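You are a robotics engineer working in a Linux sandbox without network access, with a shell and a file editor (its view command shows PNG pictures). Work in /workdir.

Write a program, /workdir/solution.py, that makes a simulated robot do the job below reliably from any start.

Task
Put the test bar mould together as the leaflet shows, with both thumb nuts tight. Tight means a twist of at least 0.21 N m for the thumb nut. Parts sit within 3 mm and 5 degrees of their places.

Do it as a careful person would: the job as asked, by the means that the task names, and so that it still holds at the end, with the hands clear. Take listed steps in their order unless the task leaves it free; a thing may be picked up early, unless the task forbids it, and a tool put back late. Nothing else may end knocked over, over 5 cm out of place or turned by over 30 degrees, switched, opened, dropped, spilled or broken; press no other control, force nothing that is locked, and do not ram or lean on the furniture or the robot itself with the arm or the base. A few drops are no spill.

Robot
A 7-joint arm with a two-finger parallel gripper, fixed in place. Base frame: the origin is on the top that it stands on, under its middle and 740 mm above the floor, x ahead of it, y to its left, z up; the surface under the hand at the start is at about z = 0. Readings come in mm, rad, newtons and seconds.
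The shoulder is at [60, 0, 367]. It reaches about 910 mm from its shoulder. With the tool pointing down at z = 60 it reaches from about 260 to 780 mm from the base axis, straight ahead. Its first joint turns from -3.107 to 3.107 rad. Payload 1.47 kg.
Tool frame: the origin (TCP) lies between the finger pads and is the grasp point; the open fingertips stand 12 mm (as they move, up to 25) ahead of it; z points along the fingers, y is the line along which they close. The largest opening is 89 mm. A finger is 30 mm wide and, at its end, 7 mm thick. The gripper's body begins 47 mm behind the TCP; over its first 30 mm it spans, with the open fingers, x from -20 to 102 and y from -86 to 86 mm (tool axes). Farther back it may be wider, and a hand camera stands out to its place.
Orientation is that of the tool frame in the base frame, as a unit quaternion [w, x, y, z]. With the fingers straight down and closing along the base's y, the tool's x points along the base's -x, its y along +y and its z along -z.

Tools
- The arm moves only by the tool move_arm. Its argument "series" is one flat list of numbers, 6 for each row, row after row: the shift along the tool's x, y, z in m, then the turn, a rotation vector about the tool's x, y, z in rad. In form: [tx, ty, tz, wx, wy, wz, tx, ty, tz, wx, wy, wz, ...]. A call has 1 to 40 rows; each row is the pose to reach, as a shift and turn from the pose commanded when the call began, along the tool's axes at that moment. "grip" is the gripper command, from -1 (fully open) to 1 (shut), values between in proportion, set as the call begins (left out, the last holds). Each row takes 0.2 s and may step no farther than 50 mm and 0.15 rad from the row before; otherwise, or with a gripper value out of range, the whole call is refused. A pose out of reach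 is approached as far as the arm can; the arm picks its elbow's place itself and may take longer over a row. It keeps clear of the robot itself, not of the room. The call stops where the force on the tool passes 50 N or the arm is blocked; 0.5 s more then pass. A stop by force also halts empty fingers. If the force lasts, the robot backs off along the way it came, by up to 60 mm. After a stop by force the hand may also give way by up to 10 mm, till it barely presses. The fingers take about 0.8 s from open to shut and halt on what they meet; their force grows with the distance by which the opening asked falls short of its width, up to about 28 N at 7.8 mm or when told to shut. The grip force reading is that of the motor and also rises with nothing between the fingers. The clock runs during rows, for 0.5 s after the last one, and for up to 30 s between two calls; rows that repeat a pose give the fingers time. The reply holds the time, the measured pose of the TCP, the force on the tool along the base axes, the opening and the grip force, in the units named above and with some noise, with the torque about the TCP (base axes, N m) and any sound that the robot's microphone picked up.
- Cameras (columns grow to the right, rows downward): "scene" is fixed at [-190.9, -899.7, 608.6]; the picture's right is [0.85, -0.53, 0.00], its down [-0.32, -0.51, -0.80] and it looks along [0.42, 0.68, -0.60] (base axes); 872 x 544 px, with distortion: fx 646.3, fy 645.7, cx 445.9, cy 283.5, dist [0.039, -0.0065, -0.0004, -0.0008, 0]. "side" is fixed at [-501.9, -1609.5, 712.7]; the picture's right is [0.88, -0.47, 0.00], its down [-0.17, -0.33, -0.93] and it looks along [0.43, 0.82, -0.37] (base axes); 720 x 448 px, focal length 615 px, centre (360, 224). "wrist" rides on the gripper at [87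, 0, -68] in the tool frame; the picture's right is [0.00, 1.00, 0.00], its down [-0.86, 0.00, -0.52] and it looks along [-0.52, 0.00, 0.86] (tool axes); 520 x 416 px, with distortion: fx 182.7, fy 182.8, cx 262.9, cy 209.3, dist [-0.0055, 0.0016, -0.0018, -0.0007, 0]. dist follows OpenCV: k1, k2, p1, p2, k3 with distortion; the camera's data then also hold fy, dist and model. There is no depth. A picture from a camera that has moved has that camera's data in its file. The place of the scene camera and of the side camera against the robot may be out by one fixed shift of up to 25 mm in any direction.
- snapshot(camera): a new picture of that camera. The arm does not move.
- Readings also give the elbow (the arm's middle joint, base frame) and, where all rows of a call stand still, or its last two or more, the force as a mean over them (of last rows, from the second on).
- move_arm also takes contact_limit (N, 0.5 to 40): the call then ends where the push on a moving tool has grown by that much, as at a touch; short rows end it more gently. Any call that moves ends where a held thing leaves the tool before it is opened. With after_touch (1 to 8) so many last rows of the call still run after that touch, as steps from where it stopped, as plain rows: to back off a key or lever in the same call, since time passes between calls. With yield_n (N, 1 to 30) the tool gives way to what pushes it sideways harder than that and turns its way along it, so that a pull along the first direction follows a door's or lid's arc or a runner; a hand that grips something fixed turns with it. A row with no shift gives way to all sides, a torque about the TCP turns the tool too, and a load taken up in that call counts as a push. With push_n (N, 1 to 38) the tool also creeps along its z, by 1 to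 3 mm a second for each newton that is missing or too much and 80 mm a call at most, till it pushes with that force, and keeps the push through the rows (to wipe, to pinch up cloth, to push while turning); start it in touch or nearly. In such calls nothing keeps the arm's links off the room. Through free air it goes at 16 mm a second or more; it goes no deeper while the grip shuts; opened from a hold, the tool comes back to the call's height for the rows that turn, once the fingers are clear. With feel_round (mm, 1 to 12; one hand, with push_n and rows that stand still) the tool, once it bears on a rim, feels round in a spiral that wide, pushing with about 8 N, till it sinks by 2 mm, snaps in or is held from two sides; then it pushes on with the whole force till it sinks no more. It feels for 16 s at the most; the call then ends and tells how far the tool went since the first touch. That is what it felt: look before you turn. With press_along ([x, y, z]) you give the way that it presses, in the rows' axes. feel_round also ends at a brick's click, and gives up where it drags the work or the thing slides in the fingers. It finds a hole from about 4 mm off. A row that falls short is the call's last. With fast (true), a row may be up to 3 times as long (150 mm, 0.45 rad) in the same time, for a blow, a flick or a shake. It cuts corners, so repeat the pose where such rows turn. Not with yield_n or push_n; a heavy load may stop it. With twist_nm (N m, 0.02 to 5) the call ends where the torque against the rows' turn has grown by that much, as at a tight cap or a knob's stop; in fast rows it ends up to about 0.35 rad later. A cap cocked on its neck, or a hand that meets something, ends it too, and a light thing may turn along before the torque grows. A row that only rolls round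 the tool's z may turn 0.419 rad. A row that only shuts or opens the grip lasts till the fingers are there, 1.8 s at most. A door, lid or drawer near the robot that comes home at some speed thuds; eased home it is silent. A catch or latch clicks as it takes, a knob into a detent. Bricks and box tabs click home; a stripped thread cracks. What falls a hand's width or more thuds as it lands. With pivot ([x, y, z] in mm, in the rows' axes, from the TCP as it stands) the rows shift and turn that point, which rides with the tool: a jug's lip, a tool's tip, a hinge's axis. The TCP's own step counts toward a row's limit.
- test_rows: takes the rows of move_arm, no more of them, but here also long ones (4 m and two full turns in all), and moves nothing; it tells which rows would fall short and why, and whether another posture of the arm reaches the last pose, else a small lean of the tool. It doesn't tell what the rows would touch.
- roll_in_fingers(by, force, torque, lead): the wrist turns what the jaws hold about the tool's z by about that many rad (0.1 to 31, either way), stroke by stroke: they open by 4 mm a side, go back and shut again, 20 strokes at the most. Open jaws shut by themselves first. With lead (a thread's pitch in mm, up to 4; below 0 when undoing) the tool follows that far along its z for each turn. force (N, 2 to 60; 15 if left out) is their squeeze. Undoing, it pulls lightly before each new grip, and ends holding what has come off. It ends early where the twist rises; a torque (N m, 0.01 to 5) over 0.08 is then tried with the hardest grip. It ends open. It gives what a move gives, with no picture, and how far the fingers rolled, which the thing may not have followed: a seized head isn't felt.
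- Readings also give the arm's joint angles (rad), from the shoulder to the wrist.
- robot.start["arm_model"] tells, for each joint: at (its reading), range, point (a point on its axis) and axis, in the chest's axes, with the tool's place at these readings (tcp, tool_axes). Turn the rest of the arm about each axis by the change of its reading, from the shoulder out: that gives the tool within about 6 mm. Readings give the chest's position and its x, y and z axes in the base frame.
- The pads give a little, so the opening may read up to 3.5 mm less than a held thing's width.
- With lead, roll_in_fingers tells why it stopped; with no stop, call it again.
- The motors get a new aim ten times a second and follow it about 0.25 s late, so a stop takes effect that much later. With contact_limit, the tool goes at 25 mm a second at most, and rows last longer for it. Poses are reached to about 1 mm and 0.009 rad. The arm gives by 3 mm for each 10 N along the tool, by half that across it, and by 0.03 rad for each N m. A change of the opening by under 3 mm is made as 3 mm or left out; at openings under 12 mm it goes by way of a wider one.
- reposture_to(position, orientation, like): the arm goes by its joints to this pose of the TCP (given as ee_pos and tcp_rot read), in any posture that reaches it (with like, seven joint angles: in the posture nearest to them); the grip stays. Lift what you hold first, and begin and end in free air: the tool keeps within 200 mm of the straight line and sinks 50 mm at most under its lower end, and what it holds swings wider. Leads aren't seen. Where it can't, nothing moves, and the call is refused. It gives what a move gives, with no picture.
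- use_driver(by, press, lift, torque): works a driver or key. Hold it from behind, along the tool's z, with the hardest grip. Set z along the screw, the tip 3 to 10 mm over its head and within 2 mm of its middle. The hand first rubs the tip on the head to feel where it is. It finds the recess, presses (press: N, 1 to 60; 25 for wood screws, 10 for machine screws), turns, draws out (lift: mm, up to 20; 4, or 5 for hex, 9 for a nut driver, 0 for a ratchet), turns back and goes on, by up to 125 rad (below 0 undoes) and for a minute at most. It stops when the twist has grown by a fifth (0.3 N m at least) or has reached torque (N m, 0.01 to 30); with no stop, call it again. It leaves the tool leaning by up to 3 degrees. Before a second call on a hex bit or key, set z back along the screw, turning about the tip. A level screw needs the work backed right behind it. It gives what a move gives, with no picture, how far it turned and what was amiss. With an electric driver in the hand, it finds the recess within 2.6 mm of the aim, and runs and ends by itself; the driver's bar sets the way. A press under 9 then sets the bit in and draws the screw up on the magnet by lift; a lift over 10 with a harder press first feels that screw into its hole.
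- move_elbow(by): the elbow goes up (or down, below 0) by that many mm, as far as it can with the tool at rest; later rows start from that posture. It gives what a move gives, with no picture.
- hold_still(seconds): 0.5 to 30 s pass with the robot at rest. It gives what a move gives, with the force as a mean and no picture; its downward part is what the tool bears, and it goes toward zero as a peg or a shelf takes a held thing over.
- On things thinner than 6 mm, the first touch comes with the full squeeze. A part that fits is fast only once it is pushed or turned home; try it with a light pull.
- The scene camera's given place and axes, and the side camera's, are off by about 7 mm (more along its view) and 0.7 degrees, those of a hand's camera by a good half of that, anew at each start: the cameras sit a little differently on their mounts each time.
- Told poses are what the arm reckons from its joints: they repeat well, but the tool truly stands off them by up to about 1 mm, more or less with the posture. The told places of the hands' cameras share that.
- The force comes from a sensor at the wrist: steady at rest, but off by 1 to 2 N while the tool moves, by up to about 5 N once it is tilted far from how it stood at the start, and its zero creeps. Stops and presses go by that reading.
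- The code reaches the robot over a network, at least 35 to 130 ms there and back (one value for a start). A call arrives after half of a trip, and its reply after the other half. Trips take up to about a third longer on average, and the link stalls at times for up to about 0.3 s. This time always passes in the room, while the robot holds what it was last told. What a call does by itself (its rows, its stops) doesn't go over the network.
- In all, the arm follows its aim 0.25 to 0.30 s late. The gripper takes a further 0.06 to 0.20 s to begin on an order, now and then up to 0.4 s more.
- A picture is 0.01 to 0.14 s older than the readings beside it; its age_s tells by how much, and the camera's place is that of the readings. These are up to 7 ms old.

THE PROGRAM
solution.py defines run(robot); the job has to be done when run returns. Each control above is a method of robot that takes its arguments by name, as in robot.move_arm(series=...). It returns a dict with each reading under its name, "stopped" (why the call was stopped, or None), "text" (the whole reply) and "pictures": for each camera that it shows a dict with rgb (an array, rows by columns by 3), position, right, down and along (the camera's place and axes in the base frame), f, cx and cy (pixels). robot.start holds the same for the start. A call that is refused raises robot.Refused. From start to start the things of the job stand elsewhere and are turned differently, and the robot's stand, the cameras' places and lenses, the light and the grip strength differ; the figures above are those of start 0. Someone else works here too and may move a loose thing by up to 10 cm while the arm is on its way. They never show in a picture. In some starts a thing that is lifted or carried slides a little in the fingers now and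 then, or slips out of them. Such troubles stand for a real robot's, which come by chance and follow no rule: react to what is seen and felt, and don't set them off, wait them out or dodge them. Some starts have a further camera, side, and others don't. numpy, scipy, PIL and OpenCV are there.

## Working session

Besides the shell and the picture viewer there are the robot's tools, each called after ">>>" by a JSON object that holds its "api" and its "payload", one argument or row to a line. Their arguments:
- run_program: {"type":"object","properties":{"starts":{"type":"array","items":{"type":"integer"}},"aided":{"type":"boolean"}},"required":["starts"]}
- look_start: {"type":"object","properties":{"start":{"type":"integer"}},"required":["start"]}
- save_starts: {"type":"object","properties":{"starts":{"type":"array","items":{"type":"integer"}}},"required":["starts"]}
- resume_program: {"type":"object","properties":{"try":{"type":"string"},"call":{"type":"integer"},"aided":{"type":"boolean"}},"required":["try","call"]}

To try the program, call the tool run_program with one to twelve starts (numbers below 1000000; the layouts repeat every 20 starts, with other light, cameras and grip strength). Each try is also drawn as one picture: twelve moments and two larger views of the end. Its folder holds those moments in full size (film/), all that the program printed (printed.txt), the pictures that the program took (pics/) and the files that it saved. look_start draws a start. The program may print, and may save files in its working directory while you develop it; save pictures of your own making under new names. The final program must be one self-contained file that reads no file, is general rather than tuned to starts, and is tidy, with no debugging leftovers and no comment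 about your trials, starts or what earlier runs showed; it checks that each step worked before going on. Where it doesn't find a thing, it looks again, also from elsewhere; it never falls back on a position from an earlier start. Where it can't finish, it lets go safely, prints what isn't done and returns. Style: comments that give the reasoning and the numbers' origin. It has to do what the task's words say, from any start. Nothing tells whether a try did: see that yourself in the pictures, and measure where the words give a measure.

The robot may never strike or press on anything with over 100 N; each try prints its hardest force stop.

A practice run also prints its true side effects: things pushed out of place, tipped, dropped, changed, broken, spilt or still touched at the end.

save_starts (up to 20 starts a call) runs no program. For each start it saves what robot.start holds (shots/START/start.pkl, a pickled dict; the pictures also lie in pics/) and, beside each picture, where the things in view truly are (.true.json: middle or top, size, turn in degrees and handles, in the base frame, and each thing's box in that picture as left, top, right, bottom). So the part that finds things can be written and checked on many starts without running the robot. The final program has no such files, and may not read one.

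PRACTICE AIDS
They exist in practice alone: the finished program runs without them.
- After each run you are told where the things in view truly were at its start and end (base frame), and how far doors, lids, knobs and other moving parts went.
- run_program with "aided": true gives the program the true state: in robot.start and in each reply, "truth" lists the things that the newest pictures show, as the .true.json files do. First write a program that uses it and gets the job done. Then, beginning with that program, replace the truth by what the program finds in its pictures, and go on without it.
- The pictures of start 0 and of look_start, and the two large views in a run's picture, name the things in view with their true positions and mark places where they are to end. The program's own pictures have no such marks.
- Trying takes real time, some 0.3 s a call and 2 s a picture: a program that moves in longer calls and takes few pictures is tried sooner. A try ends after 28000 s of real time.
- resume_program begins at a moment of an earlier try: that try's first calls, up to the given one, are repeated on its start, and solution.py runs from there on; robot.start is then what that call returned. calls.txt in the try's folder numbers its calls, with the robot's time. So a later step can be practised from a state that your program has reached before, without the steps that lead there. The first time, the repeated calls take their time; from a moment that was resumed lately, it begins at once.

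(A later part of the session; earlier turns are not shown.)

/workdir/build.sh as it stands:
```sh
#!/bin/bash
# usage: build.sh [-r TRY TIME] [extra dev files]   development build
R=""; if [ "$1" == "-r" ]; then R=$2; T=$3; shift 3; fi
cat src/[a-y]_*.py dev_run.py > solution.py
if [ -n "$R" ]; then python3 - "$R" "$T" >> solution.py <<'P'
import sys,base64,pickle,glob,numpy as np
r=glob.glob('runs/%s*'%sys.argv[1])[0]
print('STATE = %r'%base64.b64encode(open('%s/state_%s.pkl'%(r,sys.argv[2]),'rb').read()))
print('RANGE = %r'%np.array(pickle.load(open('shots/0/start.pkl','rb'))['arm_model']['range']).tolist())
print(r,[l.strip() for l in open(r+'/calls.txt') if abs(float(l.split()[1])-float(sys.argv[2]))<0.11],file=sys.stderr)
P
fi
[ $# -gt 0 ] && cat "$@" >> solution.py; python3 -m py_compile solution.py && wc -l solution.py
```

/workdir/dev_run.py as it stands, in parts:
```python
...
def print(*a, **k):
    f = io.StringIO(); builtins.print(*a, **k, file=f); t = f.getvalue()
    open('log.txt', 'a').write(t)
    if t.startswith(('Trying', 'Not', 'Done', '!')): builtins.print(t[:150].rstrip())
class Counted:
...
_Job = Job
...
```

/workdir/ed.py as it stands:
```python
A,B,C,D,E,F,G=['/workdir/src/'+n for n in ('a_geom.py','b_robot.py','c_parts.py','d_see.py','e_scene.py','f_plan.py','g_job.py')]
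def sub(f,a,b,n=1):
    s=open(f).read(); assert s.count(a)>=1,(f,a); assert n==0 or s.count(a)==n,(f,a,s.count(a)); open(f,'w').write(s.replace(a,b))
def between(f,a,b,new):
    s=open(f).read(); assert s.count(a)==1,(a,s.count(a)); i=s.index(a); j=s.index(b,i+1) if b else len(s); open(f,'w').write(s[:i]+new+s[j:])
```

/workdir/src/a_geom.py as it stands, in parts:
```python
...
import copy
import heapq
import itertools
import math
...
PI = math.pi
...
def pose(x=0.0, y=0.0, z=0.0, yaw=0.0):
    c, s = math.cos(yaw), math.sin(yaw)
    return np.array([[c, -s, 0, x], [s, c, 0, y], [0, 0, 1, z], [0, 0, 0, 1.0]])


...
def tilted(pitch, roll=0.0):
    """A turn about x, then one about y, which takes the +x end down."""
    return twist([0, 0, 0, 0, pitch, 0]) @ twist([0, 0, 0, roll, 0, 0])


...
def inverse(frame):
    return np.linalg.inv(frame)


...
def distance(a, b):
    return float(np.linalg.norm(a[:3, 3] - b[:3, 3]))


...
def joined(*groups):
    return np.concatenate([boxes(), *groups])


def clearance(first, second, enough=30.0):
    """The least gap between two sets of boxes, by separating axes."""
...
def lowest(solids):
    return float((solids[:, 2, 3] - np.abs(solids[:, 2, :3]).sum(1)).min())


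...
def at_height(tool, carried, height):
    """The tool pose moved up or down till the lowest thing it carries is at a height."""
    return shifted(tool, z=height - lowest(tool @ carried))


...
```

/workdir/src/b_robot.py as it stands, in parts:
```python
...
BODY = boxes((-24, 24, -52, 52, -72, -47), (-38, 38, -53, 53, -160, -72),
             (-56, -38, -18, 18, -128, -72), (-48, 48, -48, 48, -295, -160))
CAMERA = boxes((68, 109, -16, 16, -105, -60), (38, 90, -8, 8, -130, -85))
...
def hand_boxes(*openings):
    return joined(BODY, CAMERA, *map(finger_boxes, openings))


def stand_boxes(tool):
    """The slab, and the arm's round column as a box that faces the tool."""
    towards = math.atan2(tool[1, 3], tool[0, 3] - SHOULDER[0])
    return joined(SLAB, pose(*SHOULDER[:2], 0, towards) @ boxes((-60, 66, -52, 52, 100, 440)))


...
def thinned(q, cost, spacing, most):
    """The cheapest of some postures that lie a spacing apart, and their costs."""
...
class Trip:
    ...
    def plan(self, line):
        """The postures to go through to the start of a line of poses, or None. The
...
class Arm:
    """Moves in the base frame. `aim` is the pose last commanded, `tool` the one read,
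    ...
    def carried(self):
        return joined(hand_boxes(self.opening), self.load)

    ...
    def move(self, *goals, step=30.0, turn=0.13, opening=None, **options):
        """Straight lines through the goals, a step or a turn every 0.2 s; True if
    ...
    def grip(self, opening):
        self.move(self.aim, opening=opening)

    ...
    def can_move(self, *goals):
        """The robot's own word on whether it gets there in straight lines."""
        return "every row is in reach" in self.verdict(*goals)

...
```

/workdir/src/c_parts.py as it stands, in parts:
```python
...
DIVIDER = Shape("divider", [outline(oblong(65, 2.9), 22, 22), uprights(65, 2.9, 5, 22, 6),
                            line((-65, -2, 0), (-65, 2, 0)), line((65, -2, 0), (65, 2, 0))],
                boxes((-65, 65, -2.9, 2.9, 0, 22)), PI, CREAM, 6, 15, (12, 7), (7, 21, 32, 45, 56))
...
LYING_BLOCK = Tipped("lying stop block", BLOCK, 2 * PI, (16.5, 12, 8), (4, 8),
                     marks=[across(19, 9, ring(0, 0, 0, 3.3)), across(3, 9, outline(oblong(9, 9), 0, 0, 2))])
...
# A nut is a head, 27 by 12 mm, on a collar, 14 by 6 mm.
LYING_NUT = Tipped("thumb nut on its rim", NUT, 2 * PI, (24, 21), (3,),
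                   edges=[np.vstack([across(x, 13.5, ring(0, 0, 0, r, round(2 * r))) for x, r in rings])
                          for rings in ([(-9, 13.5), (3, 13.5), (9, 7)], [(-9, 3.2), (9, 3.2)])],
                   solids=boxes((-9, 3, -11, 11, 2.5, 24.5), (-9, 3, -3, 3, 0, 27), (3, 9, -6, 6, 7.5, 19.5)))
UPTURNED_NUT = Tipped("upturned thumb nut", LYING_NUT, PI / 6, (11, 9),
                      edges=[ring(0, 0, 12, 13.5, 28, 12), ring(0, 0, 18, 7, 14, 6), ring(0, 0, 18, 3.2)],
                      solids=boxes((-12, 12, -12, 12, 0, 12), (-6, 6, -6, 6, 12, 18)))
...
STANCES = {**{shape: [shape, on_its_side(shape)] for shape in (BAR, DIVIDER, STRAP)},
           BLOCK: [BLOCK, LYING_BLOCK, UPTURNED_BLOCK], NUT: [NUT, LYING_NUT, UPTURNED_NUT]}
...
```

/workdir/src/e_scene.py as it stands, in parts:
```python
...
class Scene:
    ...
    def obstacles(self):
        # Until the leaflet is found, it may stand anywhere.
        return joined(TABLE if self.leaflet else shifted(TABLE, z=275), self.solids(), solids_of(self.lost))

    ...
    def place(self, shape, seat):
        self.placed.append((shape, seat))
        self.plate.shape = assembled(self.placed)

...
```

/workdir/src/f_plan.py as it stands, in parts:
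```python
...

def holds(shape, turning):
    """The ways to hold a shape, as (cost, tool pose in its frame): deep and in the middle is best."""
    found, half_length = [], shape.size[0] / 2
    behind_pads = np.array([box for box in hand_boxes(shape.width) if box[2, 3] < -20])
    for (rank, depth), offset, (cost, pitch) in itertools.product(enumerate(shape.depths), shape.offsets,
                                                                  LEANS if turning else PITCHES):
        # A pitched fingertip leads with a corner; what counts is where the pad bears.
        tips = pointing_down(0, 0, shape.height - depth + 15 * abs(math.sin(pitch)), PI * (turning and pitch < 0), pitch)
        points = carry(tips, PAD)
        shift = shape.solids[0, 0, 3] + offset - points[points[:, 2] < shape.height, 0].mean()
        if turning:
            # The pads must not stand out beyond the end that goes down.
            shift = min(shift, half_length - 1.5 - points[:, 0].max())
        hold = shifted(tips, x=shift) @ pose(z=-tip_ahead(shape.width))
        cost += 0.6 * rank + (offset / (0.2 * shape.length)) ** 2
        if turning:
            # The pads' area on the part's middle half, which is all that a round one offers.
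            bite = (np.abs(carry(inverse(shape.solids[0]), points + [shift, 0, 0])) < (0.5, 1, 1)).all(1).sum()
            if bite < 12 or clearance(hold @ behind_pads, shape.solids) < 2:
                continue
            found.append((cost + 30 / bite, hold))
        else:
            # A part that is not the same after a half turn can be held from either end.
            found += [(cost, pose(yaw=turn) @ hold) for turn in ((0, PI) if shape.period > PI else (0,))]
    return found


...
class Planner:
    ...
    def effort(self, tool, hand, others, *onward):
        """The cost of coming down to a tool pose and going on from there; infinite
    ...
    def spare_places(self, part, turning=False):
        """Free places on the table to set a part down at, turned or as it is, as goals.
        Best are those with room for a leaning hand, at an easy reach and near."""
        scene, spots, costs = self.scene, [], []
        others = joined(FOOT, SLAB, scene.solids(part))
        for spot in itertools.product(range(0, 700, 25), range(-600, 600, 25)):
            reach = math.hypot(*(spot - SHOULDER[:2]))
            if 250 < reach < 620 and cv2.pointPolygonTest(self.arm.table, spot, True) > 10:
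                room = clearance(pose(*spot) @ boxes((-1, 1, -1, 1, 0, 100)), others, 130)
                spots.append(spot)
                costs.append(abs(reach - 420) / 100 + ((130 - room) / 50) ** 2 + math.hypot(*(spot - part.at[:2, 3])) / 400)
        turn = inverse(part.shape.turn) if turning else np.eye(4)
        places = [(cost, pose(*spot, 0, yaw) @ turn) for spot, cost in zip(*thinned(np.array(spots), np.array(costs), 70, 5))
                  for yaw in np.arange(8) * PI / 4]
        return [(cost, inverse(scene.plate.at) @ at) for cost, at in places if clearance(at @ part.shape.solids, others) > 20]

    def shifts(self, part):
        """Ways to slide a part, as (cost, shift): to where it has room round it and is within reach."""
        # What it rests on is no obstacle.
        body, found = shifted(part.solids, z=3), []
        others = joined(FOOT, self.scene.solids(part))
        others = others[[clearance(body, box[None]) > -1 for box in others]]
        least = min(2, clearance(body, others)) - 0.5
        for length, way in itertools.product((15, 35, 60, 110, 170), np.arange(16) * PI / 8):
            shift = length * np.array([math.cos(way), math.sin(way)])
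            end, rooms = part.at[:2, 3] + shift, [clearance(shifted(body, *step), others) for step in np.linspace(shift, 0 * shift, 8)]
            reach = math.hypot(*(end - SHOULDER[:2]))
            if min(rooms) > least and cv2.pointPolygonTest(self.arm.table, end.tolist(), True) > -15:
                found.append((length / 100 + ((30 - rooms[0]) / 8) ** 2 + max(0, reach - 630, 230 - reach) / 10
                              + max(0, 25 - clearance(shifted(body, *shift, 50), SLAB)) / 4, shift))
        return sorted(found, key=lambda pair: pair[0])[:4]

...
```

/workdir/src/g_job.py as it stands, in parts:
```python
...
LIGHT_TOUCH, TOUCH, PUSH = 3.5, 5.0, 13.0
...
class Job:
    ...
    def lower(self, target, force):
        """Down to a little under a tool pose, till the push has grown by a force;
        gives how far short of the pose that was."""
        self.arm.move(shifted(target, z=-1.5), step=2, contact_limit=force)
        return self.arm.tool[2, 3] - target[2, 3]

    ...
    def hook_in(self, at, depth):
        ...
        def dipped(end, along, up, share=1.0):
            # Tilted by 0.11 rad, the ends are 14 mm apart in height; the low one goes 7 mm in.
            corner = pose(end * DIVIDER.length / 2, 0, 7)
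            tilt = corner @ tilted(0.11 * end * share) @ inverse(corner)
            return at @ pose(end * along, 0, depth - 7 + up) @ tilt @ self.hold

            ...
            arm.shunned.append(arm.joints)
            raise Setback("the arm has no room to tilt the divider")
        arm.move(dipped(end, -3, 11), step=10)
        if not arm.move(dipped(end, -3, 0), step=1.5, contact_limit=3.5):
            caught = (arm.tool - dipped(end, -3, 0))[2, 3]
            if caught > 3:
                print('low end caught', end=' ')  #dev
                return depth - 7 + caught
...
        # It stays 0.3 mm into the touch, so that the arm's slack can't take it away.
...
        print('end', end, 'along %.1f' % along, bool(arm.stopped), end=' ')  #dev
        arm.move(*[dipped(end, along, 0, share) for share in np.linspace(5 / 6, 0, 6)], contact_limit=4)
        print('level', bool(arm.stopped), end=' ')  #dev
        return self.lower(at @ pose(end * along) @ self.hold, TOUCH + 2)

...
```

```bash
cd /workdir; python3 - <<'P'
from ed import *
between(F,"        turn = inverse(part.shape.turn) if turning","    def shifts(",'''        shape, turn = (part.shape.onto, inverse(part.shape.turn)) if turning else (part.shape, np.eye(4))
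        places = [(cost + self.next_turn(shape, at, others), inverse(scene.plate.at) @ at @ turn)
                  for spot, cost in zip(*thinned(np.array(spots), np.array(costs), 70, 5))
                  for at in (pose(*spot, 0, yaw) for yaw in np.arange(8) * PI / 4) if clearance(at @ shape.solids, others) > 20]
        return [place for place in places if place[0] < math.inf]

    def next_turn(self, shape, at, others):
        """What it would cost to take a part from a pose for the next turn that it needs."""
        if not isinstance(shape, Tipped):
            return 0
        hand, hold = hand_boxes(shape.opening), min(holds(shape, True), key=lambda pair: pair[0])[1]
        return min(self.effort(at @ pose(yaw=yaw) @ hold, hand, others) for yaw in ((0,) if shape.period > PI else (0, PI)))

''')
sub(F,"def holds(shape, turning):","@functools.lru_cache(maxsize=None)\ndef holds(shape, turning):")
sub(A,"import heapq\n","import functools\nimport heapq\n")
P
python3 -c "
from core import *
for s in (LYING_NUT,UPTURNED_NUT,LYING_BLOCK,STANCES[DIVIDER][1],STANCES[DIVIDER][1].onto):
  print(s.name)
  for c,h in sorted(holds(s,True),key=lambda p:p[0])[:6]:
    h2=inverse(s.turn)@h; H=hand_boxes(s.width,s.opening); BC=joined(BODY,CAMERA)
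    print('  %.1f p%.2f'%(c,math.asin(h[2,0])),h[:3,3].round(1),'low %.1f %.1f | %.1f %.1f'%(lowest(h@H),lowest(h@BC),lowest(h2@H),lowest(h2@BC)))
"; (timeout 500 python3 t27.py 2 | tail -21 > o1.txt 2>&1 &) ; timeout 500 python3 t27.py 1 | tail -9; sleep 20; cat o1.txt
```

```text
thumb nut on its rim
  0.3 p1.00 [-21.5   0.   26.5] low 0.5 18.3 | 1.5 22.1
  0.6 p0.85 [-21.    0.   28.1] low 0.5 33.6 | 1.5 3.2
  0.8 p1.12 [-21.4   0.   24.8] low 0.5 5.8 | 1.5 36.9
  1.0 p1.00 [-21.5   0.   29.5] low 3.5 21.3 | 1.5 22.1
  1.1 p-0.57 [-18.5   0.   29.5] low 0.5 21.2 | 1.5 19.2
  1.1 p0.70 [-20.    0.   29.1] low 0.5 48.1 | -15.8 -15.8
upturned thumb nut
  0.5 p1.00 [-17.   0.  27.] low 1.0 18.8 | 1.5 22.1
  0.9 p1.12 [-16.9   0.   25.3] low 1.0 6.3 | 1.5 36.9
  1.0 p0.85 [-16.5   0.   28.6] low 1.0 34.1 | 1.5 3.2
  1.2 p1.00 [-17.   0.  29.] low 3.0 20.8 | 1.5 22.1
  1.6 p1.12 [-16.9   0.   27.3] low 3.0 8.3 | 1.5 36.9
  1.6 p-0.57 [-14.   0.  30.] low 1.0 21.7 | 1.5 19.2
lying stop block
  0.1 p1.00 [-11.6   0.   27.6] low 1.5 19.4 | 1.5 22.2
  0.4 p1.00 [-11.6   0.   27.6] low 1.5 19.4 | 1.5 22.2
  0.4 p1.00 [-12.6   0.   27.6] low 1.5 19.4 | 2.5 23.2
  0.4 p0.85 [-11.2   0.   29.3] low 1.5 34.7 | 1.5 3.3
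  0.6 p1.12 [-11.5   0.   25.9] low 1.5 6.9 | 1.5 37.1
  0.7 p0.85 [-11.2   0.   29.3] low 1.5 34.7 | 1.5 3.3
divider on its side
  0.8 p1.00 [-11.3   0.   27.1] low 1.0 18.9 | 47.1 67.8
  1.0 p1.00 [-1.3  0.  27.1] low 1.0 18.9 | 37.1 57.8
  1.0 p1.00 [-21.3   0.   27.1] low 1.0 18.9 | 57.1 77.8
  1.2 p0.85 [-8.3  0.  28.7] low 1.0 34.2 | 44.7 46.5
  1.2 p1.12 [-13.2   0.   25.4] low 1.0 6.3 | 49.2 84.7
  1.4 p0.85 [ 1.7  0.  28.7] low 1.0 34.2 | 34.7 36.5
divider on end
  0.1 p1.00 [-19.4   0.   76. ] low 49.8 67.7 | 1.2 22.0
  0.4 p0.85 [-18.9   0.   77.6] low 49.8 83.0 | 1.3 3.1
  0.6 p1.12 [-19.2   0.   74.3] low 49.9 55.2 | 1.2 36.8
  0.7 p1.00 [-19.4   0.   96. ] low 69.8 87.7 | 1.2 22.0
  0.9 p0.70 [-17.9   0.   78.5] low 49.8 97.5 | -15.8 -15.8
  1.0 p0.85 [-18.9   0.   97.6] low 69.8 103.0 | 1.3 3.1
upturned stop block 14 (190.8,-193.5,0.0|-36.2)  T2.1(p1.00,n13,5s) T0.4(p1.00,n8,1s)
upturned stop block 2 (168.5,349.6,0.0|-13.1)  T2.0(p1.00,n8,4s) T1.2(p1.00,n8,2s)
upturned stop block 12 (340.6,-217.7,0.0|-67.3)  T4.1(p-0.45,n10,6s) T1.8(p1.00,n7,6s)
thumb nut on its rim 7 (156.0,365.1,0.0|54.5)  T2.4(p-0.45,n9,1s)
thumb nut on its rim 18 (261.9,18.2,0.0|14.4)  R2.9(p-0.15,n4,4s) T1.0(p1.00,n8,1s)
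thumb nut on its rim 13 (151.5,-210.3,0.0|-152.8)  T2.9(p1.00,n9,4s)
upturned thumb nut 0 (164.4,-372.2,0.0|64.7)  T2.2(p1.00,n7,3s) T1.7(p1.00,n8,2s)
upturned thumb nut 8 (209.4,232.1,0.0|-20.2)  T1.4(p1.00,n8,3s) T0.5(p1.00,n8,1s)
upturned thumb nut 5 (244.3,-295.7,0.0|-44.5)  T1.2(p1.00,n8,2s) T0.5(p1.00,n8,0s)
```

```bash
cd /workdir; cat o1.txt | cut -c1-150; sed -i 's/2 \* PI, (24, 21), (3,),/2 * PI, (23, 20), (3,),/' src/c_parts.py; ./build.sh
```

```text
2082 solution.py
```

>>> {"api": "run_program", "payload": {
  "starts": [1,2,10,14,17,6],
  "aided": true
}}

```text
start 1: the program ran to its end; ended at 971 s after 693 calls; force stops 0; side effects: none; picture: runs/031_start1/film.png
truly, at the start (base frame, mm): slotted end bar middle [186.0, 310.0, 11.0], turned -85.0 degrees; clamp strap middle [159.0, 467.0, 5.0], turned -90.0 degrees; slotted end bar middle [251.0, 387.0, 11.0], turned -96.0 degrees; clamp strap middle [172.0, 535.0, 5.0], turned -101.0 degrees; divider strip middle [233.0, -84.0, 23.0], turned -101.0 degrees; divider strip middle [265.0, -91.0, 23.0], turned -101.0 degrees; divider strip middle [296.0, -97.0, 23.0], turned -101.0 degrees; divider strip middle [328.0, -103.0, 23.0], turned -101.0 degrees; divider strip middle [359.0, -110.0, 23.0], turned -101.0 degrees; stop block middle [163.0, -212.0, 19.0], turned -99.0 degrees; stop block middle [139.0, -153.0, 19.0], turned -91.0 degrees; stop block middle [267.0, -203.0, 19.0], turned -54.0 degrees; thumb nut middle [84.0, -198.0, 9.0], turned -54.0 degrees; thumb nut middle [332.0, -281.0, 9.0], turned -67.0 degrees; leaflet middle [493.0, 218.0, 133.0], turned -99.0 degrees; divider holder middle [296.0, -97.0, 10.0], turned -101.0 degrees
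truly, at the end (base frame, mm): slotted end bar middle [240.0, 228.0, 29.0], turned 90.0 degrees; clamp strap middle [240.0, 227.0, 45.0], turned 90.0 degrees; slotted end bar middle [239.0, 72.0, 29.0], turned -90.0 degrees; clamp strap middle [239.0, 73.0, 45.0], turned 90.0 degrees; divider strip middle [291.0, 149.0, 29.0], turned 90.0 degrees; divider strip middle [265.0, 149.0, 29.0], turned 90.0 degrees; divider strip middle [240.0, 151.0, 29.0], turned 90.0 degrees; divider strip middle [213.0, 152.0, 29.0], turned 90.0 degrees; divider strip middle [187.0, 151.0, 29.0], turned 90.0 degrees; stop block middle [200.0, 110.0, 37.0], turned 0.0 degrees; stop block middle [252.0, 160.0, 37.0], turned 0.0 degrees; stop block middle [227.0, 135.0, 37.0], turned 0.0 degrees; thumb nut middle [240.0, 227.0, 59.0], turned -19.0 degrees; thumb nut middle [239.0, 73.0, 59.0], turned -13.0 degrees; mould base plate middle [240.0, 150.0, 33.0], turned -90.0 degrees; leaflet middle [493.0, 218.0, 133.0], turned -99.0 degrees
Trying again: a part is no longer where it was
Done.

start 2: the program ran to its end; ended at 988 s after 742 calls; force stops 0; side effects: none; picture: runs/031_start2/film.png
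truly, at the start (base frame, mm): slotted end bar middle [344.0, 231.0, 11.0], turned -87.0 degrees; clamp strap middle [352.0, 356.0, 5.0], turned -79.0 degrees; slotted end bar middle [171.0, 287.0, 11.0], turned -71.0 degrees; clamp strap middle [141.0, 416.0, 5.0], turned -82.0 degrees; divider strip middle [89.0, -215.0, 23.0], turned -68.0 degrees; divider strip middle [119.0, -203.0, 23.0], turned -68.0 degrees; divider strip middle [148.0, -191.0, 23.0], turned -68.0 degrees; divider strip middle [178.0, -179.0, 23.0], turned -68.0 degrees; divider strip middle [208.0, -168.0, 23.0], turned -68.0 degrees; stop block middle [134.0, -332.0, 19.0], turned -118.0 degrees; stop block middle [181.0, -322.0, 19.0], turned -92.0 degrees; stop block middle [356.0, -236.0, 19.0], turned -66.0 degrees; thumb nut middle [84.0, -352.0, 9.0], turned -97.0 degrees; thumb nut middle [369.0, -337.0, 9.0], turned -90.0 degrees; leaflet middle [587.0, 104.0, 133.0], turned -85.0 degrees; mould base plate middle [240.0, 50.0, 33.0], turned -90.0 degrees
truly, at the end (base frame, mm): slotted end bar middle [240.0, 127.0, 29.0], turned 90.0 degrees; clamp strap middle [240.0, 127.0, 45.0], turned -90.0 degrees; slotted end bar middle [239.0, -28.0, 29.0], turned -90.0 degrees; clamp strap middle [240.0, -27.0, 45.0], turned -90.0 degrees; divider strip middle [214.0, 51.0, 29.0], turned 90.0 degrees; divider strip middle [291.0, 50.0, 29.0], turned 90.0 degrees; divider strip middle [266.0, 51.0, 29.0], turned 90.0 degrees; divider strip middle [240.0, 51.0, 29.0], turned 90.0 degrees; divider strip middle [188.0, 51.0, 29.0], turned 90.0 degrees; stop block middle [253.0, 60.0, 37.0], turned -90.0 degrees; stop block middle [226.0, 35.0, 37.0], turned 0.0 degrees; stop block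 middle [201.0, 10.0, 37.0], turned 0.0 degrees; thumb nut middle [240.0, -27.0, 59.0], turned -47.0 degrees; thumb nut middle [240.0, 127.0, 59.0], turned -26.0 degrees; mould base plate middle [240.0, 50.0, 33.0], turned -90.0 degrees; divider holder middle [148.0, -191.0, 10.0], turned -69.0 degrees
Trying again: the arm fell short of a pose
Done.

start 10: the program ran to its end; ended at 1004 s after 726 calls; force stops 0; side effects: none; picture: runs/031_start10/film.png
truly, at the start (base frame, mm): slotted end bar middle [236.0, -39.0, 11.0], turned -89.0 degrees; clamp strap middle [272.0, 123.0, 5.0], turned -88.0 degrees; slotted end bar middle [193.0, 55.0, 11.0], turned -85.0 degrees; clamp strap middle [323.0, 222.0, 5.0], turned -107.0 degrees; divider strip middle [148.0, -413.0, 23.0], turned -95.0 degrees; divider strip middle [180.0, -415.0, 23.0], turned -95.0 degrees; divider strip middle [212.0, -418.0, 23.0], turned -95.0 degrees; divider strip middle [244.0, -421.0, 23.0], turned -95.0 degrees; divider strip middle [276.0, -423.0, 23.0], turned -95.0 degrees; stop block middle [179.0, -534.0, 19.0], turned -132.0 degrees; stop block middle [203.0, -579.0, 19.0], turned -92.0 degrees; stop block middle [355.0, -533.0, 19.0], turned -47.0 degrees; thumb nut middle [54.0, -580.0, 9.0], turned -117.0 degrees; thumb nut middle [157.0, -626.0, 9.0], turned -59.0 degrees; divider holder middle [212.0, -418.0, 10.0], turned -95.0 degrees; leaflet middle [475.0, -280.0, 133.0], turned -84.0 degrees
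truly, at the end (base frame, mm): slotted end bar middle [241.0, -278.0, 29.0], turned -90.0 degrees; clamp strap middle [239.0, -123.0, 45.0], turned -90.0 degrees; slotted end bar middle [240.0, -122.0, 29.0], turned 90.0 degrees; clamp strap middle [241.0, -277.0, 45.0], turned 90.0 degrees; divider strip middle [188.0, -199.0, 29.0], turned -90.0 degrees; divider strip middle [215.0, -199.0, 29.0], turned -90.0 degrees; divider strip middle [240.0, -199.0, 29.0], turned -90.0 degrees; divider strip middle [267.0, -201.0, 29.0], turned -90.0 degrees; divider strip middle [293.0, -201.0, 29.0], turned -90.0 degrees; stop block middle [253.0, -190.0, 37.0], turned 90.0 degrees; stop block middle [227.0, -216.0, 37.0], turned -90.0 degrees; stop block middle [201.0, -241.0, 37.0], turned 90.0 degrees; thumb nut middle [240.0, -123.0, 59.0], turned -94.0 degrees; thumb nut middle [240.0, -277.0, 59.0], turned 114.0 degrees; mould base plate middle [240.0, -200.0, 33.0], turned -90.0 degrees; leaflet middle [475.0, -280.0, 133.0], turned -84.0 degrees
Trying again: the arm fell short of a pose
! slip? move_arm 593.0 [273. 123.  28.] [273. 123.  88.] 0.0 []
Trying again: the part has left the fingers
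! dropped clamp strap [272. 123.  61.]
Done.

start 14: the program ran to its end; ended at 914 s after 700 calls; force stops 0; side effects: none; picture: runs/031_start14/film.png
truly, at the start (base frame, mm): slotted end bar middle [212.0, 110.0, 11.0], turned -85.0 degrees; clamp strap middle [107.0, 272.0, 5.0], turned -91.0 degrees; slotted end bar middle [334.0, 211.0, 11.0], turned -87.0 degrees; clamp strap middle [279.0, 382.0, 5.0], turned -71.0 degrees; divider strip middle [97.0, -271.0, 23.0], turned -107.0 degrees; divider strip middle [128.0, -280.0, 23.0], turned -107.0 degrees; divider strip middle [158.0, -289.0, 23.0], turned -107.0 degrees; divider strip middle [189.0, -299.0, 23.0], turned -107.0 degrees; divider strip middle [220.0, -308.0, 23.0], turned -107.0 degrees; stop block middle [258.0, -451.0, 19.0], turned -131.0 degrees; stop block middle [286.0, -330.0, 19.0], turned -93.0 degrees; stop block middle [301.0, -440.0, 19.0], turned -67.0 degrees; thumb nut middle [173.0, -459.0, 9.0], turned -99.0 degrees; thumb nut middle [348.0, -448.0, 9.0], turned -67.0 degrees; leaflet middle [471.0, -172.0, 133.0], turned -94.0 degrees; mould base plate middle [240.0, -50.0, 33.0], turned -90.0 degrees
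truly, at the end (base frame, mm): slotted end bar middle [240.0, 26.0, 29.0], turned 90.0 degrees; clamp strap middle [241.0, 27.0, 45.0], turned -90.0 degrees; slotted end bar middle [240.0, -128.0, 29.0], turned -90.0 degrees; clamp strap middle [241.0, -128.0, 45.0], turned -90.0 degrees; divider strip middle [215.0, -51.0, 29.0], turned -90.0 degrees; divider strip middle [241.0, -51.0, 29.0], turned -90.0 degrees; divider strip middle [267.0, -51.0, 29.0], turned -90.0 degrees; divider strip middle [292.0, -51.0, 29.0], turned -90.0 degrees; divider strip middle [188.0, -51.0, 29.0], turned -90.0 degrees; stop block middle [227.0, -65.0, 37.0], turned -180.0 degrees; stop block middle [202.0, -91.0, 37.0], turned 0.0 degrees; stop block middle [254.0, -41.0, 37.0], turned -91.0 degrees; thumb nut middle [240.0, 27.0, 59.0], turned -62.0 degrees; thumb nut middle [240.0, -127.0, 59.0], turned -70.0 degrees; mould base plate middle [240.0, -50.0, 33.0], turned -90.0 degrees; leaflet middle [471.0, -172.0, 133.0], turned -94.0 degrees
Done.

start 17: the program ran to its end; ended at 940 s after 684 calls; force stops 0; side effects: none; picture: runs/031_start17/film.png
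truly, at the start (base frame, mm): slotted end bar middle [241.0, 296.0, 11.0], turned -97.0 degrees; clamp strap middle [239.0, 465.0, 5.0], turned -97.0 degrees; slotted end bar middle [235.0, 386.0, 11.0], turned -101.0 degrees; clamp strap middle [110.0, 551.0, 5.0], turned -80.0 degrees; divider strip middle [175.0, -78.0, 23.0], turned -72.0 degrees; divider strip middle [206.0, -68.0, 23.0], turned -72.0 degrees; divider strip middle [236.0, -58.0, 23.0], turned -72.0 degrees; divider strip middle [266.0, -48.0, 23.0], turned -72.0 degrees; divider strip middle [297.0, -38.0, 23.0], turned -72.0 degrees; stop block middle [83.0, -157.0, 19.0], turned -128.0 degrees; stop block middle [241.0, -202.0, 19.0], turned -91.0 degrees; stop block middle [287.0, -175.0, 19.0], turned -93.0 degrees; thumb nut middle [74.0, -269.0, 9.0], turned -125.0 degrees; thumb nut middle [259.0, -248.0, 9.0], turned -91.0 degrees; leaflet middle [495.0, 130.0, 133.0], turned -81.0 degrees; mould base plate middle [240.0, 150.0, 33.0], turned -90.0 degrees
truly, at the end (base frame, mm): slotted end bar middle [239.0, 72.0, 29.0], turned -90.0 degrees; clamp strap middle [239.0, 227.0, 45.0], turned 90.0 degrees; slotted end bar middle [240.0, 228.0, 29.0], turned 90.0 degrees; clamp strap middle [240.0, 74.0, 45.0], turned -90.0 degrees; divider strip middle [292.0, 151.0, 29.0], turned 90.0 degrees; divider strip middle [266.0, 151.0, 29.0], turned 90.0 degrees; divider strip middle [240.0, 149.0, 29.0], turned 90.0 degrees; divider strip middle [214.0, 151.0, 29.0], turned 90.0 degrees; divider strip middle [187.0, 151.0, 29.0], turned 90.0 degrees; stop block middle [253.0, 161.0, 37.0], turned 89.0 degrees; stop block middle [201.0, 110.0, 37.0], turned -90.0 degrees; stop block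 middle [227.0, 135.0, 37.0], turned -90.0 degrees; thumb nut middle [240.0, 73.0, 59.0], turned -21.0 degrees; thumb nut middle [240.0, 227.0, 59.0], turned -82.0 degrees; mould base plate middle [240.0, 150.0, 33.0], turned -90.0 degrees; divider holder middle [236.0, -58.0, 10.0], turned -72.0 degrees
Done.

start 6: the program ran to its end; ended at 913 s after 685 calls; force stops 0; side effects: none; picture: runs/031_start6/film.png
truly, at the start (base frame, mm): slotted end bar middle [202.0, -77.0, 11.0], turned -100.0 degrees; clamp strap middle [239.0, 72.0, 5.0], turned -95.0 degrees; slotted end bar middle [264.0, 11.0, 11.0], turned -89.0 degrees; clamp strap middle [271.0, 178.0, 5.0], turned -67.0 degrees; divider strip middle [85.0, -432.0, 23.0], turned -125.0 degrees; divider strip middle [111.0, -451.0, 23.0], turned -125.0 degrees; divider strip middle [137.0, -469.0, 23.0], turned -125.0 degrees; divider strip middle [164.0, -488.0, 23.0], turned -125.0 degrees; divider strip middle [190.0, -506.0, 23.0], turned -125.0 degrees; stop block middle [171.0, -601.0, 19.0], turned -67.0 degrees; stop block middle [354.0, -544.0, 19.0], turned -87.0 degrees; stop block middle [265.0, -477.0, 19.0], turned -102.0 degrees; thumb nut middle [192.0, -711.0, 9.0], turned -106.0 degrees; thumb nut middle [300.0, -550.0, 9.0], turned -108.0 degrees; mould base plate middle [240.0, -250.0, 33.0], turned -90.0 degrees; divider holder middle [137.0, -469.0, 10.0], turned -125.0 degrees
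truly, at the end (base frame, mm): slotted end bar middle [241.0, -173.0, 29.0], turned 90.0 degrees; clamp strap middle [241.0, -173.0, 45.0], turned -91.0 degrees; slotted end bar middle [240.0, -328.0, 29.0], turned -90.0 degrees; clamp strap middle [240.0, -328.0, 45.0], turned -90.0 degrees; divider strip middle [266.0, -251.0, 29.0], turned -90.0 degrees; divider strip middle [188.0, -251.0, 29.0], turned -90.0 degrees; divider strip middle [214.0, -251.0, 29.0], turned -90.0 degrees; divider strip middle [292.0, -251.0, 29.0], turned 90.0 degrees; divider strip middle [240.0, -251.0, 29.0], turned -90.0 degrees; stop block middle [201.0, -291.0, 37.0], turned -90.0 degrees; stop block middle [227.0, -266.0, 37.0], turned 180.0 degrees; stop block middle [252.0, -240.0, 37.0], turned 180.0 degrees; thumb nut middle [240.0, -173.0, 59.0], turned 127.0 degrees; thumb nut middle [240.0, -327.0, 59.0], turned -142.0 degrees; mould base plate middle [240.0, -250.0, 33.0], turned -90.0 degrees; leaflet middle [528.0, -119.0, 133.0], turned -94.0 degrees
Trying again: a part is no longer where it was
Done.
```

```bash
cd /workdir; for r in runs/031_*; do echo $r $(grep -c "^REF" $r/log.txt) REF $(grep -c "^OFF" $r/log.txt) OFF $(grep -c "^SHUN" $r/log.txt) SHUN; grep -h -B3 -A3 "SHORT" $r/log.txt | cut -c1-260; grep -h "^recognise\|^lost\|^OFF" $r/log.txt | cut -c1-220; done; cat runs/031_*/log.txt | grep "^sits" | awk '{print $2,$NF}' | sort | awk '{a[$1]=a[$1]" "$2} END{for(k in a) print k, substr(a[k],1,100)}'
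```

```text
runs/031_start1 1 REF 3 OFF 0 SHUN
lost clamp strap (171.4,533.4,-0.0|-11.1) 0.02 131
recognise clamp strap [171. 533.] 3 [('140', 'clamp strap', '[236.48 568.95 -0.86|-0.000 0.000 2.748]')]
OFF [-0.13 -0.    0.2   2.75  0.52  0.52  0.76] like [-0.34 -0.01  0.59  2.75  0.4   0.58  0.56] got [-0.04 -0.    0.28  2.74  0.39  0.58  0.56] [337.  96. 120.] [336.  96. 120.]
OFF [-0.04 -0.    0.28  2.74  0.39  0.58  0.56] like [-0.37 -0.    0.8   2.74  0.25  0.64  0.34] got [ 0.06 -0.    0.37  2.74  0.25  0.64  0.34] [303. 135. 119.] [302. 136. 119.]
OFF [ 0.06 -0.    0.37  2.74  0.25  0.64  0.34] like [-0.4  -0.    1.06  2.73  0.07  0.71  0.09] got [0.18 0.   0.48 2.73 0.06 0.71 0.09] [262. 166. 119.] [262. 166. 119.]
runs/031_start10 1 REF 0 OFF 0 SHUN
plan 6.4 end bar (193.4,55.8,0.0|5.4) [38.25 0.00 -30.38|0.000 0.150 0.000] (-77.0,0.0,18.0|-90.0) 0
trip 80 5 3 0.0
confirm 0.96 151 [-0.47 -0.75 0.00|-0.000 0.000 -0.001] 2
SHORT [ 0.82 -0.04  0.02  3.02  2.14 -0.12 -1.41] out of reach, approached as far as the arm can: row 3 (row 3: the arm can't take that pose from this posture; short by 9.0 mm and 0.0 rad)
joints allo
Trying again: the arm fell short of a pose
== setback @142.1 
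recognise clamp strap [272. 123.] 3 [('160', 'clamp strap', '[272.67 123.45 -0.40|-0.000 0.000 0.042]')]
runs/031_start14 1 REF 4 OFF 0 SHUN
OFF [-0.93 -0.06 -0.18  2.46 -0.01  0.74  0.48] like [-1.18  0.    0.04  2.38 -0.    0.75 -2.19] got [-0.86  0.   -0.28  2.39  0.01  0.75 -2.2 ] [ 233. -383.  215.] [ 233. -383.  215.]
OFF [-1.05 -0.04 -0.09  2.86 -0.32  0.02 -0.87] like [-0.81  0.01 -0.29  2.85 -0.7  -0.07 -0.69] got [-1.06  0.   -0.03  2.85 -0.68 -0.06 -0.7 ] [ 276. -295.  142.] [ 276. -295.  142.]
OFF [-1.06  0.   -0.03  2.85 -0.68 -0.06 -0.7 ] like [-0.55  0.05 -0.51  2.85 -0.98 -0.15 -0.57] got [-0.8   0.04 -0.22  2.88 -0.78 -0.15 -0.74] [ 305. -255.  132.] [ 306. -256.  132.]
OFF [ 0.54 -0.11 -1.12  2.9   0.77  0.27  0.3 ] like [ 1.71  0.03 -2.18  2.81  2.11 -0.15  0.66] got [ 1.23  0.02 -1.72  2.79  2.19 -0.15  0.57] [ 247. -209.  128.] [ 247. -210.  128.]
runs/031_start17 0 REF 10 OFF 0 SHUN
OFF [ 0.8   0.04 -0.12  2.67  0.29  0.67  0.49] like [ 1.14 -0.02 -0.57  2.75  0.24  0.68  0.37] got [ 0.74 -0.02 -0.17  2.75  0.26  0.68  0.35] [270. 165. 121.] [270. 165. 121.]
OFF [ 0.42  0.09  0.42  2.68 -0.49  0.84 -0.31] like [-0.28  0.01  0.24  2.77 -0.13  0.84 -0.08] got [-0.03  0.01 -0.02  2.77 -0.13  0.84 -0.08] [262. -26. 112.] [262. -27. 112.]
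OFF [-0.78  0.02 -0.16  2.7   0.08  0.72  0.1 ] like [-0.41  0.02 -0.33  2.7   0.08  0.72  0.08] got [-0.68  0.02 -0.07  2.7   0.07  0.72  0.1 ] [ 262. -178.  119.] [ 263. -177.  120.]
OFF [-0.68  0.02 -0.07  2.7   0.07  0.72  0.1 ] like [-0.24  0.02 -0.3   2.7   0.08  0.72  0.08] got [-0.57  0.02  0.03  2.7   0.07  0.72  0.09] [ 293. -133.  119.] [ 294. -133.  120.]
OFF [-0.57  0.02  0.03  2.7   0.07  0.72  0.09] like [-0.07  0.02 -0.27  2.7   0.08  0.72  0.08] got [-0.47  0.02  0.12  2.71  0.07  0.72  0.1 ] [315. -84. 119.] [315. -84. 120.]
OFF [-0.47  0.02  0.12  2.71  0.07  0.72  0.1 ] like [ 0.1   0.02 -0.25  2.71  0.08  0.72  0.09] got [-0.37  0.02  0.22  2.71  0.07  0.71  0.09] [326. -32. 119.] [325. -32. 119.]
OFF [-0.37  0.02  0.22  2.71  0.07  0.71  0.09] like [ 0.28  0.02 -0.21  2.71  0.07  0.72  0.09] got [-0.26  0.02  0.32  2.71  0.07  0.71  0.09] [326.  24. 119.] [326.  25. 119.]
OFF [-0.26  0.02  0.32  2.71  0.07  0.71  0.09] like [ 0.45  0.01 -0.19  2.71  0.07  0.72  0.09] got [-0.15  0.02  0.42  2.71  0.05  0.72  0.1 ] [315.  76. 119.] [316.  77. 120.]
OFF [-0.15  0.02  0.42  2.71  0.05  0.72  0.1 ] like [ 0.62  0.01 -0.16  2.71  0.07  0.72  0.09] got [-0.05  0.01  0.51  2.71  0.06  0.71  0.09] [294. 125. 119.] [295. 126. 119.]
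OFF [-0.05  0.01  0.51  2.71  0.06  0.71  0.09] like [ 0.79  0.01 -0.13  2.72  0.07  0.72  0.09] got [0.06 0.01 0.61 2.71 0.05 0.72 0.09] [264. 169. 119.] [265. 169. 120.]
runs/031_start2 0 REF 1 OFF 0 SHUN
hand [-0.46 -0.21 -0.28|0.000 0.009 -0.002] 1.00 34 plate [-0.58 0.45 -0.08|-0.004 -0.016 0.001] 0.86 266
hand [-0.17 -0.29 0.08|0.000 0.006 -0.003] 1.00 33 plate [-0.55 0.85 0.32|0.001 -0.013 0.002] 0.76 226
end 1 along -2.9 True level True in short 9.9 [0.1 0.5 1. ] [-1.33 -0.47 9.87|-0.003 -0.005 0.002] True
SHORT [-0.21 -0.    0.37  3.   -0.58  0.19 -0.85] joints allow a turn about the tool's z of: [3.84, -2.094]
chest position: [-0.1, -0.0, 367.0]
chest axes: [[1.0, 0.0, 0.0], [0.0, 1.0, 0.0], [0.0, 0.0
Trying again: the arm fell short of a pose
OFF [ 0.62 -0.08  0.5   2.47  0.05  0.74  0.04] like [ 1.41  0.01 -0.27  2.38  0.    0.75  2.71] got [ 0.78  0.01  0.36  2.38 -0.01  0.75  2.72] [237. 384. 215.] [237. 383. 215.]
runs/031_start6 0 REF 5 OFF 0 SHUN
OFF [-0.49 -0.15 -0.3   2.96 -0.35  0.45  2.68] like [-0.78 -0.02 -0.21  2.75 -0.05  0.68  1.85] got [-0.51 -0.02 -0.48  2.75 -0.06  0.67  1.87] [ 202. -223.  120.] [ 202. -224.  120.]
OFF [-0.74  0.08 -0.07  2.73  0.02  0.34  0.75] like [-1.2   0.05  0.05  2.68  0.42  0.63  0.66] got [-0.94  0.05 -0.2   2.68  0.45  0.64  0.65] [ 216. -259.  119.] [ 217. -260.  119.]
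OFF [-0.94  0.05 -0.2   2.68  0.45  0.64  0.65] like [-1.57  0.03  0.15  2.65  0.75  0.87  0.59] got [-1.09  0.03 -0.33  2.65  0.77  0.88  0.57] [ 200. -274.  148.] [ 199. -274.  148.]
OFF [-0.99  0.02  0.17  2.68 -0.94  0.58 -0.43] like [-0.71  0.02 -0.09  2.67 -1.18  0.63 -0.79] got [-0.96  0.02  0.17  2.67 -1.18  0.63 -0.79] [ 253. -307.  150.] [ 253. -307.  151.]
lost clamp strap (239.2,71.6,0.0|-4.9) 0.09 131
recognise clamp strap [239.  72.] 3 [('135', 'clamp strap', '[306.94 146.48 -0.06|0.009 0.001 -0.176]')]
OFF [-0.79  0.08 -0.11  2.66 -0.23  0.51  2.44] like [-1.06 -0.03  0.26  2.73 -0.05  0.51  2.37] got [-0.75 -0.03 -0.05  2.72 -0.08  0.52  2.39] [ 280. -233.  134.] [ 280. -233.  134.]
end  0.77 0.83 0.84 0.85 0.85 0.85 0.87 0.88 0.89 0.89 0.90 0.90 0.91 0.91 0.91 0.92 0.93 0.93 0.95 0.97
divider  0.92 0.95 0.96 0.97 0.97 0.97 0.97 0.97 0.98 0.98 0.98 0.98 0.98 0.98 0.99 0.99 0.99 0.99 0.99 0.99
thumb  0.80 0.80 0.85 0.87 0.88 0.88 0.88 0.88 0.90 0.93 0.94 0.95 0.95 0.95 0.95 0.98 0.98 0.98 1.00 1.00
clamp  0.86 0.86 0.86 0.86 0.87 0.87 0.88 0.90 0.92 0.92 0.93 0.93 0.94 0.95 0.95 0.96 0.96 0.96 0.97 0.97
stop  0.71 0.81 0.82 0.86 0.89 0.89 0.89 0.90 0.90 0.91 0.92 0.92 0.92 0.92 0.92 0.93 0.94 0.95 0.95 0.96
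```

```bash
cd /workdir; python3 - <<'P'
from ed import *
between(G,"        arm.move(dipped(end, 3, 0), step=0.5","        print('end', end",'''        # The sensor's noise can end a move early; the back is about 1 mm beyond the middle position.
        for _ in range(2):
            arm.move(dipped(end, 3, 0), step=0.5, contact_limit=3)
            # It stays 0.3 mm into the touch, so that the arm's slack can't take it away.
            along = end * at[:3, 0] @ (arm.tool - dipped(end, 0, 0))[:3, 3] + 0.3
            if along > -1:
                break
''')
sub(G,"        return self.lower(at @ pose(end * along) @ self.hold, TOUCH + 2)","        # With both ends in, it goes back to the middle of its play.\n        return self.lower(at @ pose(end * (along - 1.3)) @ self.hold, TOUCH + 2)")
P
cat > dev_drop.py <<'P'

import zlib
INJ = dict(k=None, rg=None, seen=set())
P_DROP, P_TILT, SEED = 0.45, 0.5, 0
_take, _go = _Job.take, Arm.go
def take(self, plan):
    rg = INJ['rg'] = INJ['rg'] or np.random.default_rng(SEED + zlib.crc32(np.array(self.robot.start['ee_pos']).tobytes()))
    n = len(self.scene.placed); INJ['k'] = None; INJ['job'] = self
    if n not in INJ['seen'] and rg.random() < P_DROP:
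        INJ['k'] = rg.uniform(0, 1) * distance(plan.start, self.scene.plate.at @ plan.goal); INJ['to'] = self.scene.plate.at @ plan.goal
    INJ['seen'].add(n); _take(self, plan)
def go(self, goal, posture):
    _go(self, goal, posture)
    if self.width and INJ['k'] is not None and np.linalg.norm((self.aim @ inverse(INJ['job'].hold) - INJ['to'])[:2, 3]) < max(INJ['k'], 60):
        INJ['k'] = None; rg = INJ['rg']; back = self.aim; kind = INJ['job'].held.shape; t = (0, 0)
        if rg.random() < P_TILT:
            t = (rg.uniform(0, 0.9) * (kind.length < 50), rg.choice([-1, 1]) * rg.uniform(0.25, 0.8))
            aim = at_height(back @ tilted(*t), self.carried(), 88)
            if clearance(aim @ self.carried(), joined(stand_boxes(aim), INJ['job'].scene.obstacles())) > 10 and self.can_move(aim, back): self.move(aim)
            else: t = (0, 0)
        print('inject', kind.name, np.round(t, 2), (self.aim @ inverse(INJ['job'].hold))[:3, 3].round(), 'in plate', (inverse(INJ['job'].scene.plate.at) @ self.aim @ inverse(INJ['job'].hold))[:2, 3].round())
        self.grip(self.width + 14); self.move(back); self.grip(0)
_Job.take, Arm.go = take, go
P
./build.sh dev_drop.py; sed -i "s/if t.startswith(('Trying', 'Not', 'Done', '!'))/if t.startswith(('Not', 'Done', '! slip', '! uns'))/" dev_run.py; ./build.sh dev_drop.py
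```

```text
2110 solution.py
2110 solution.py
```

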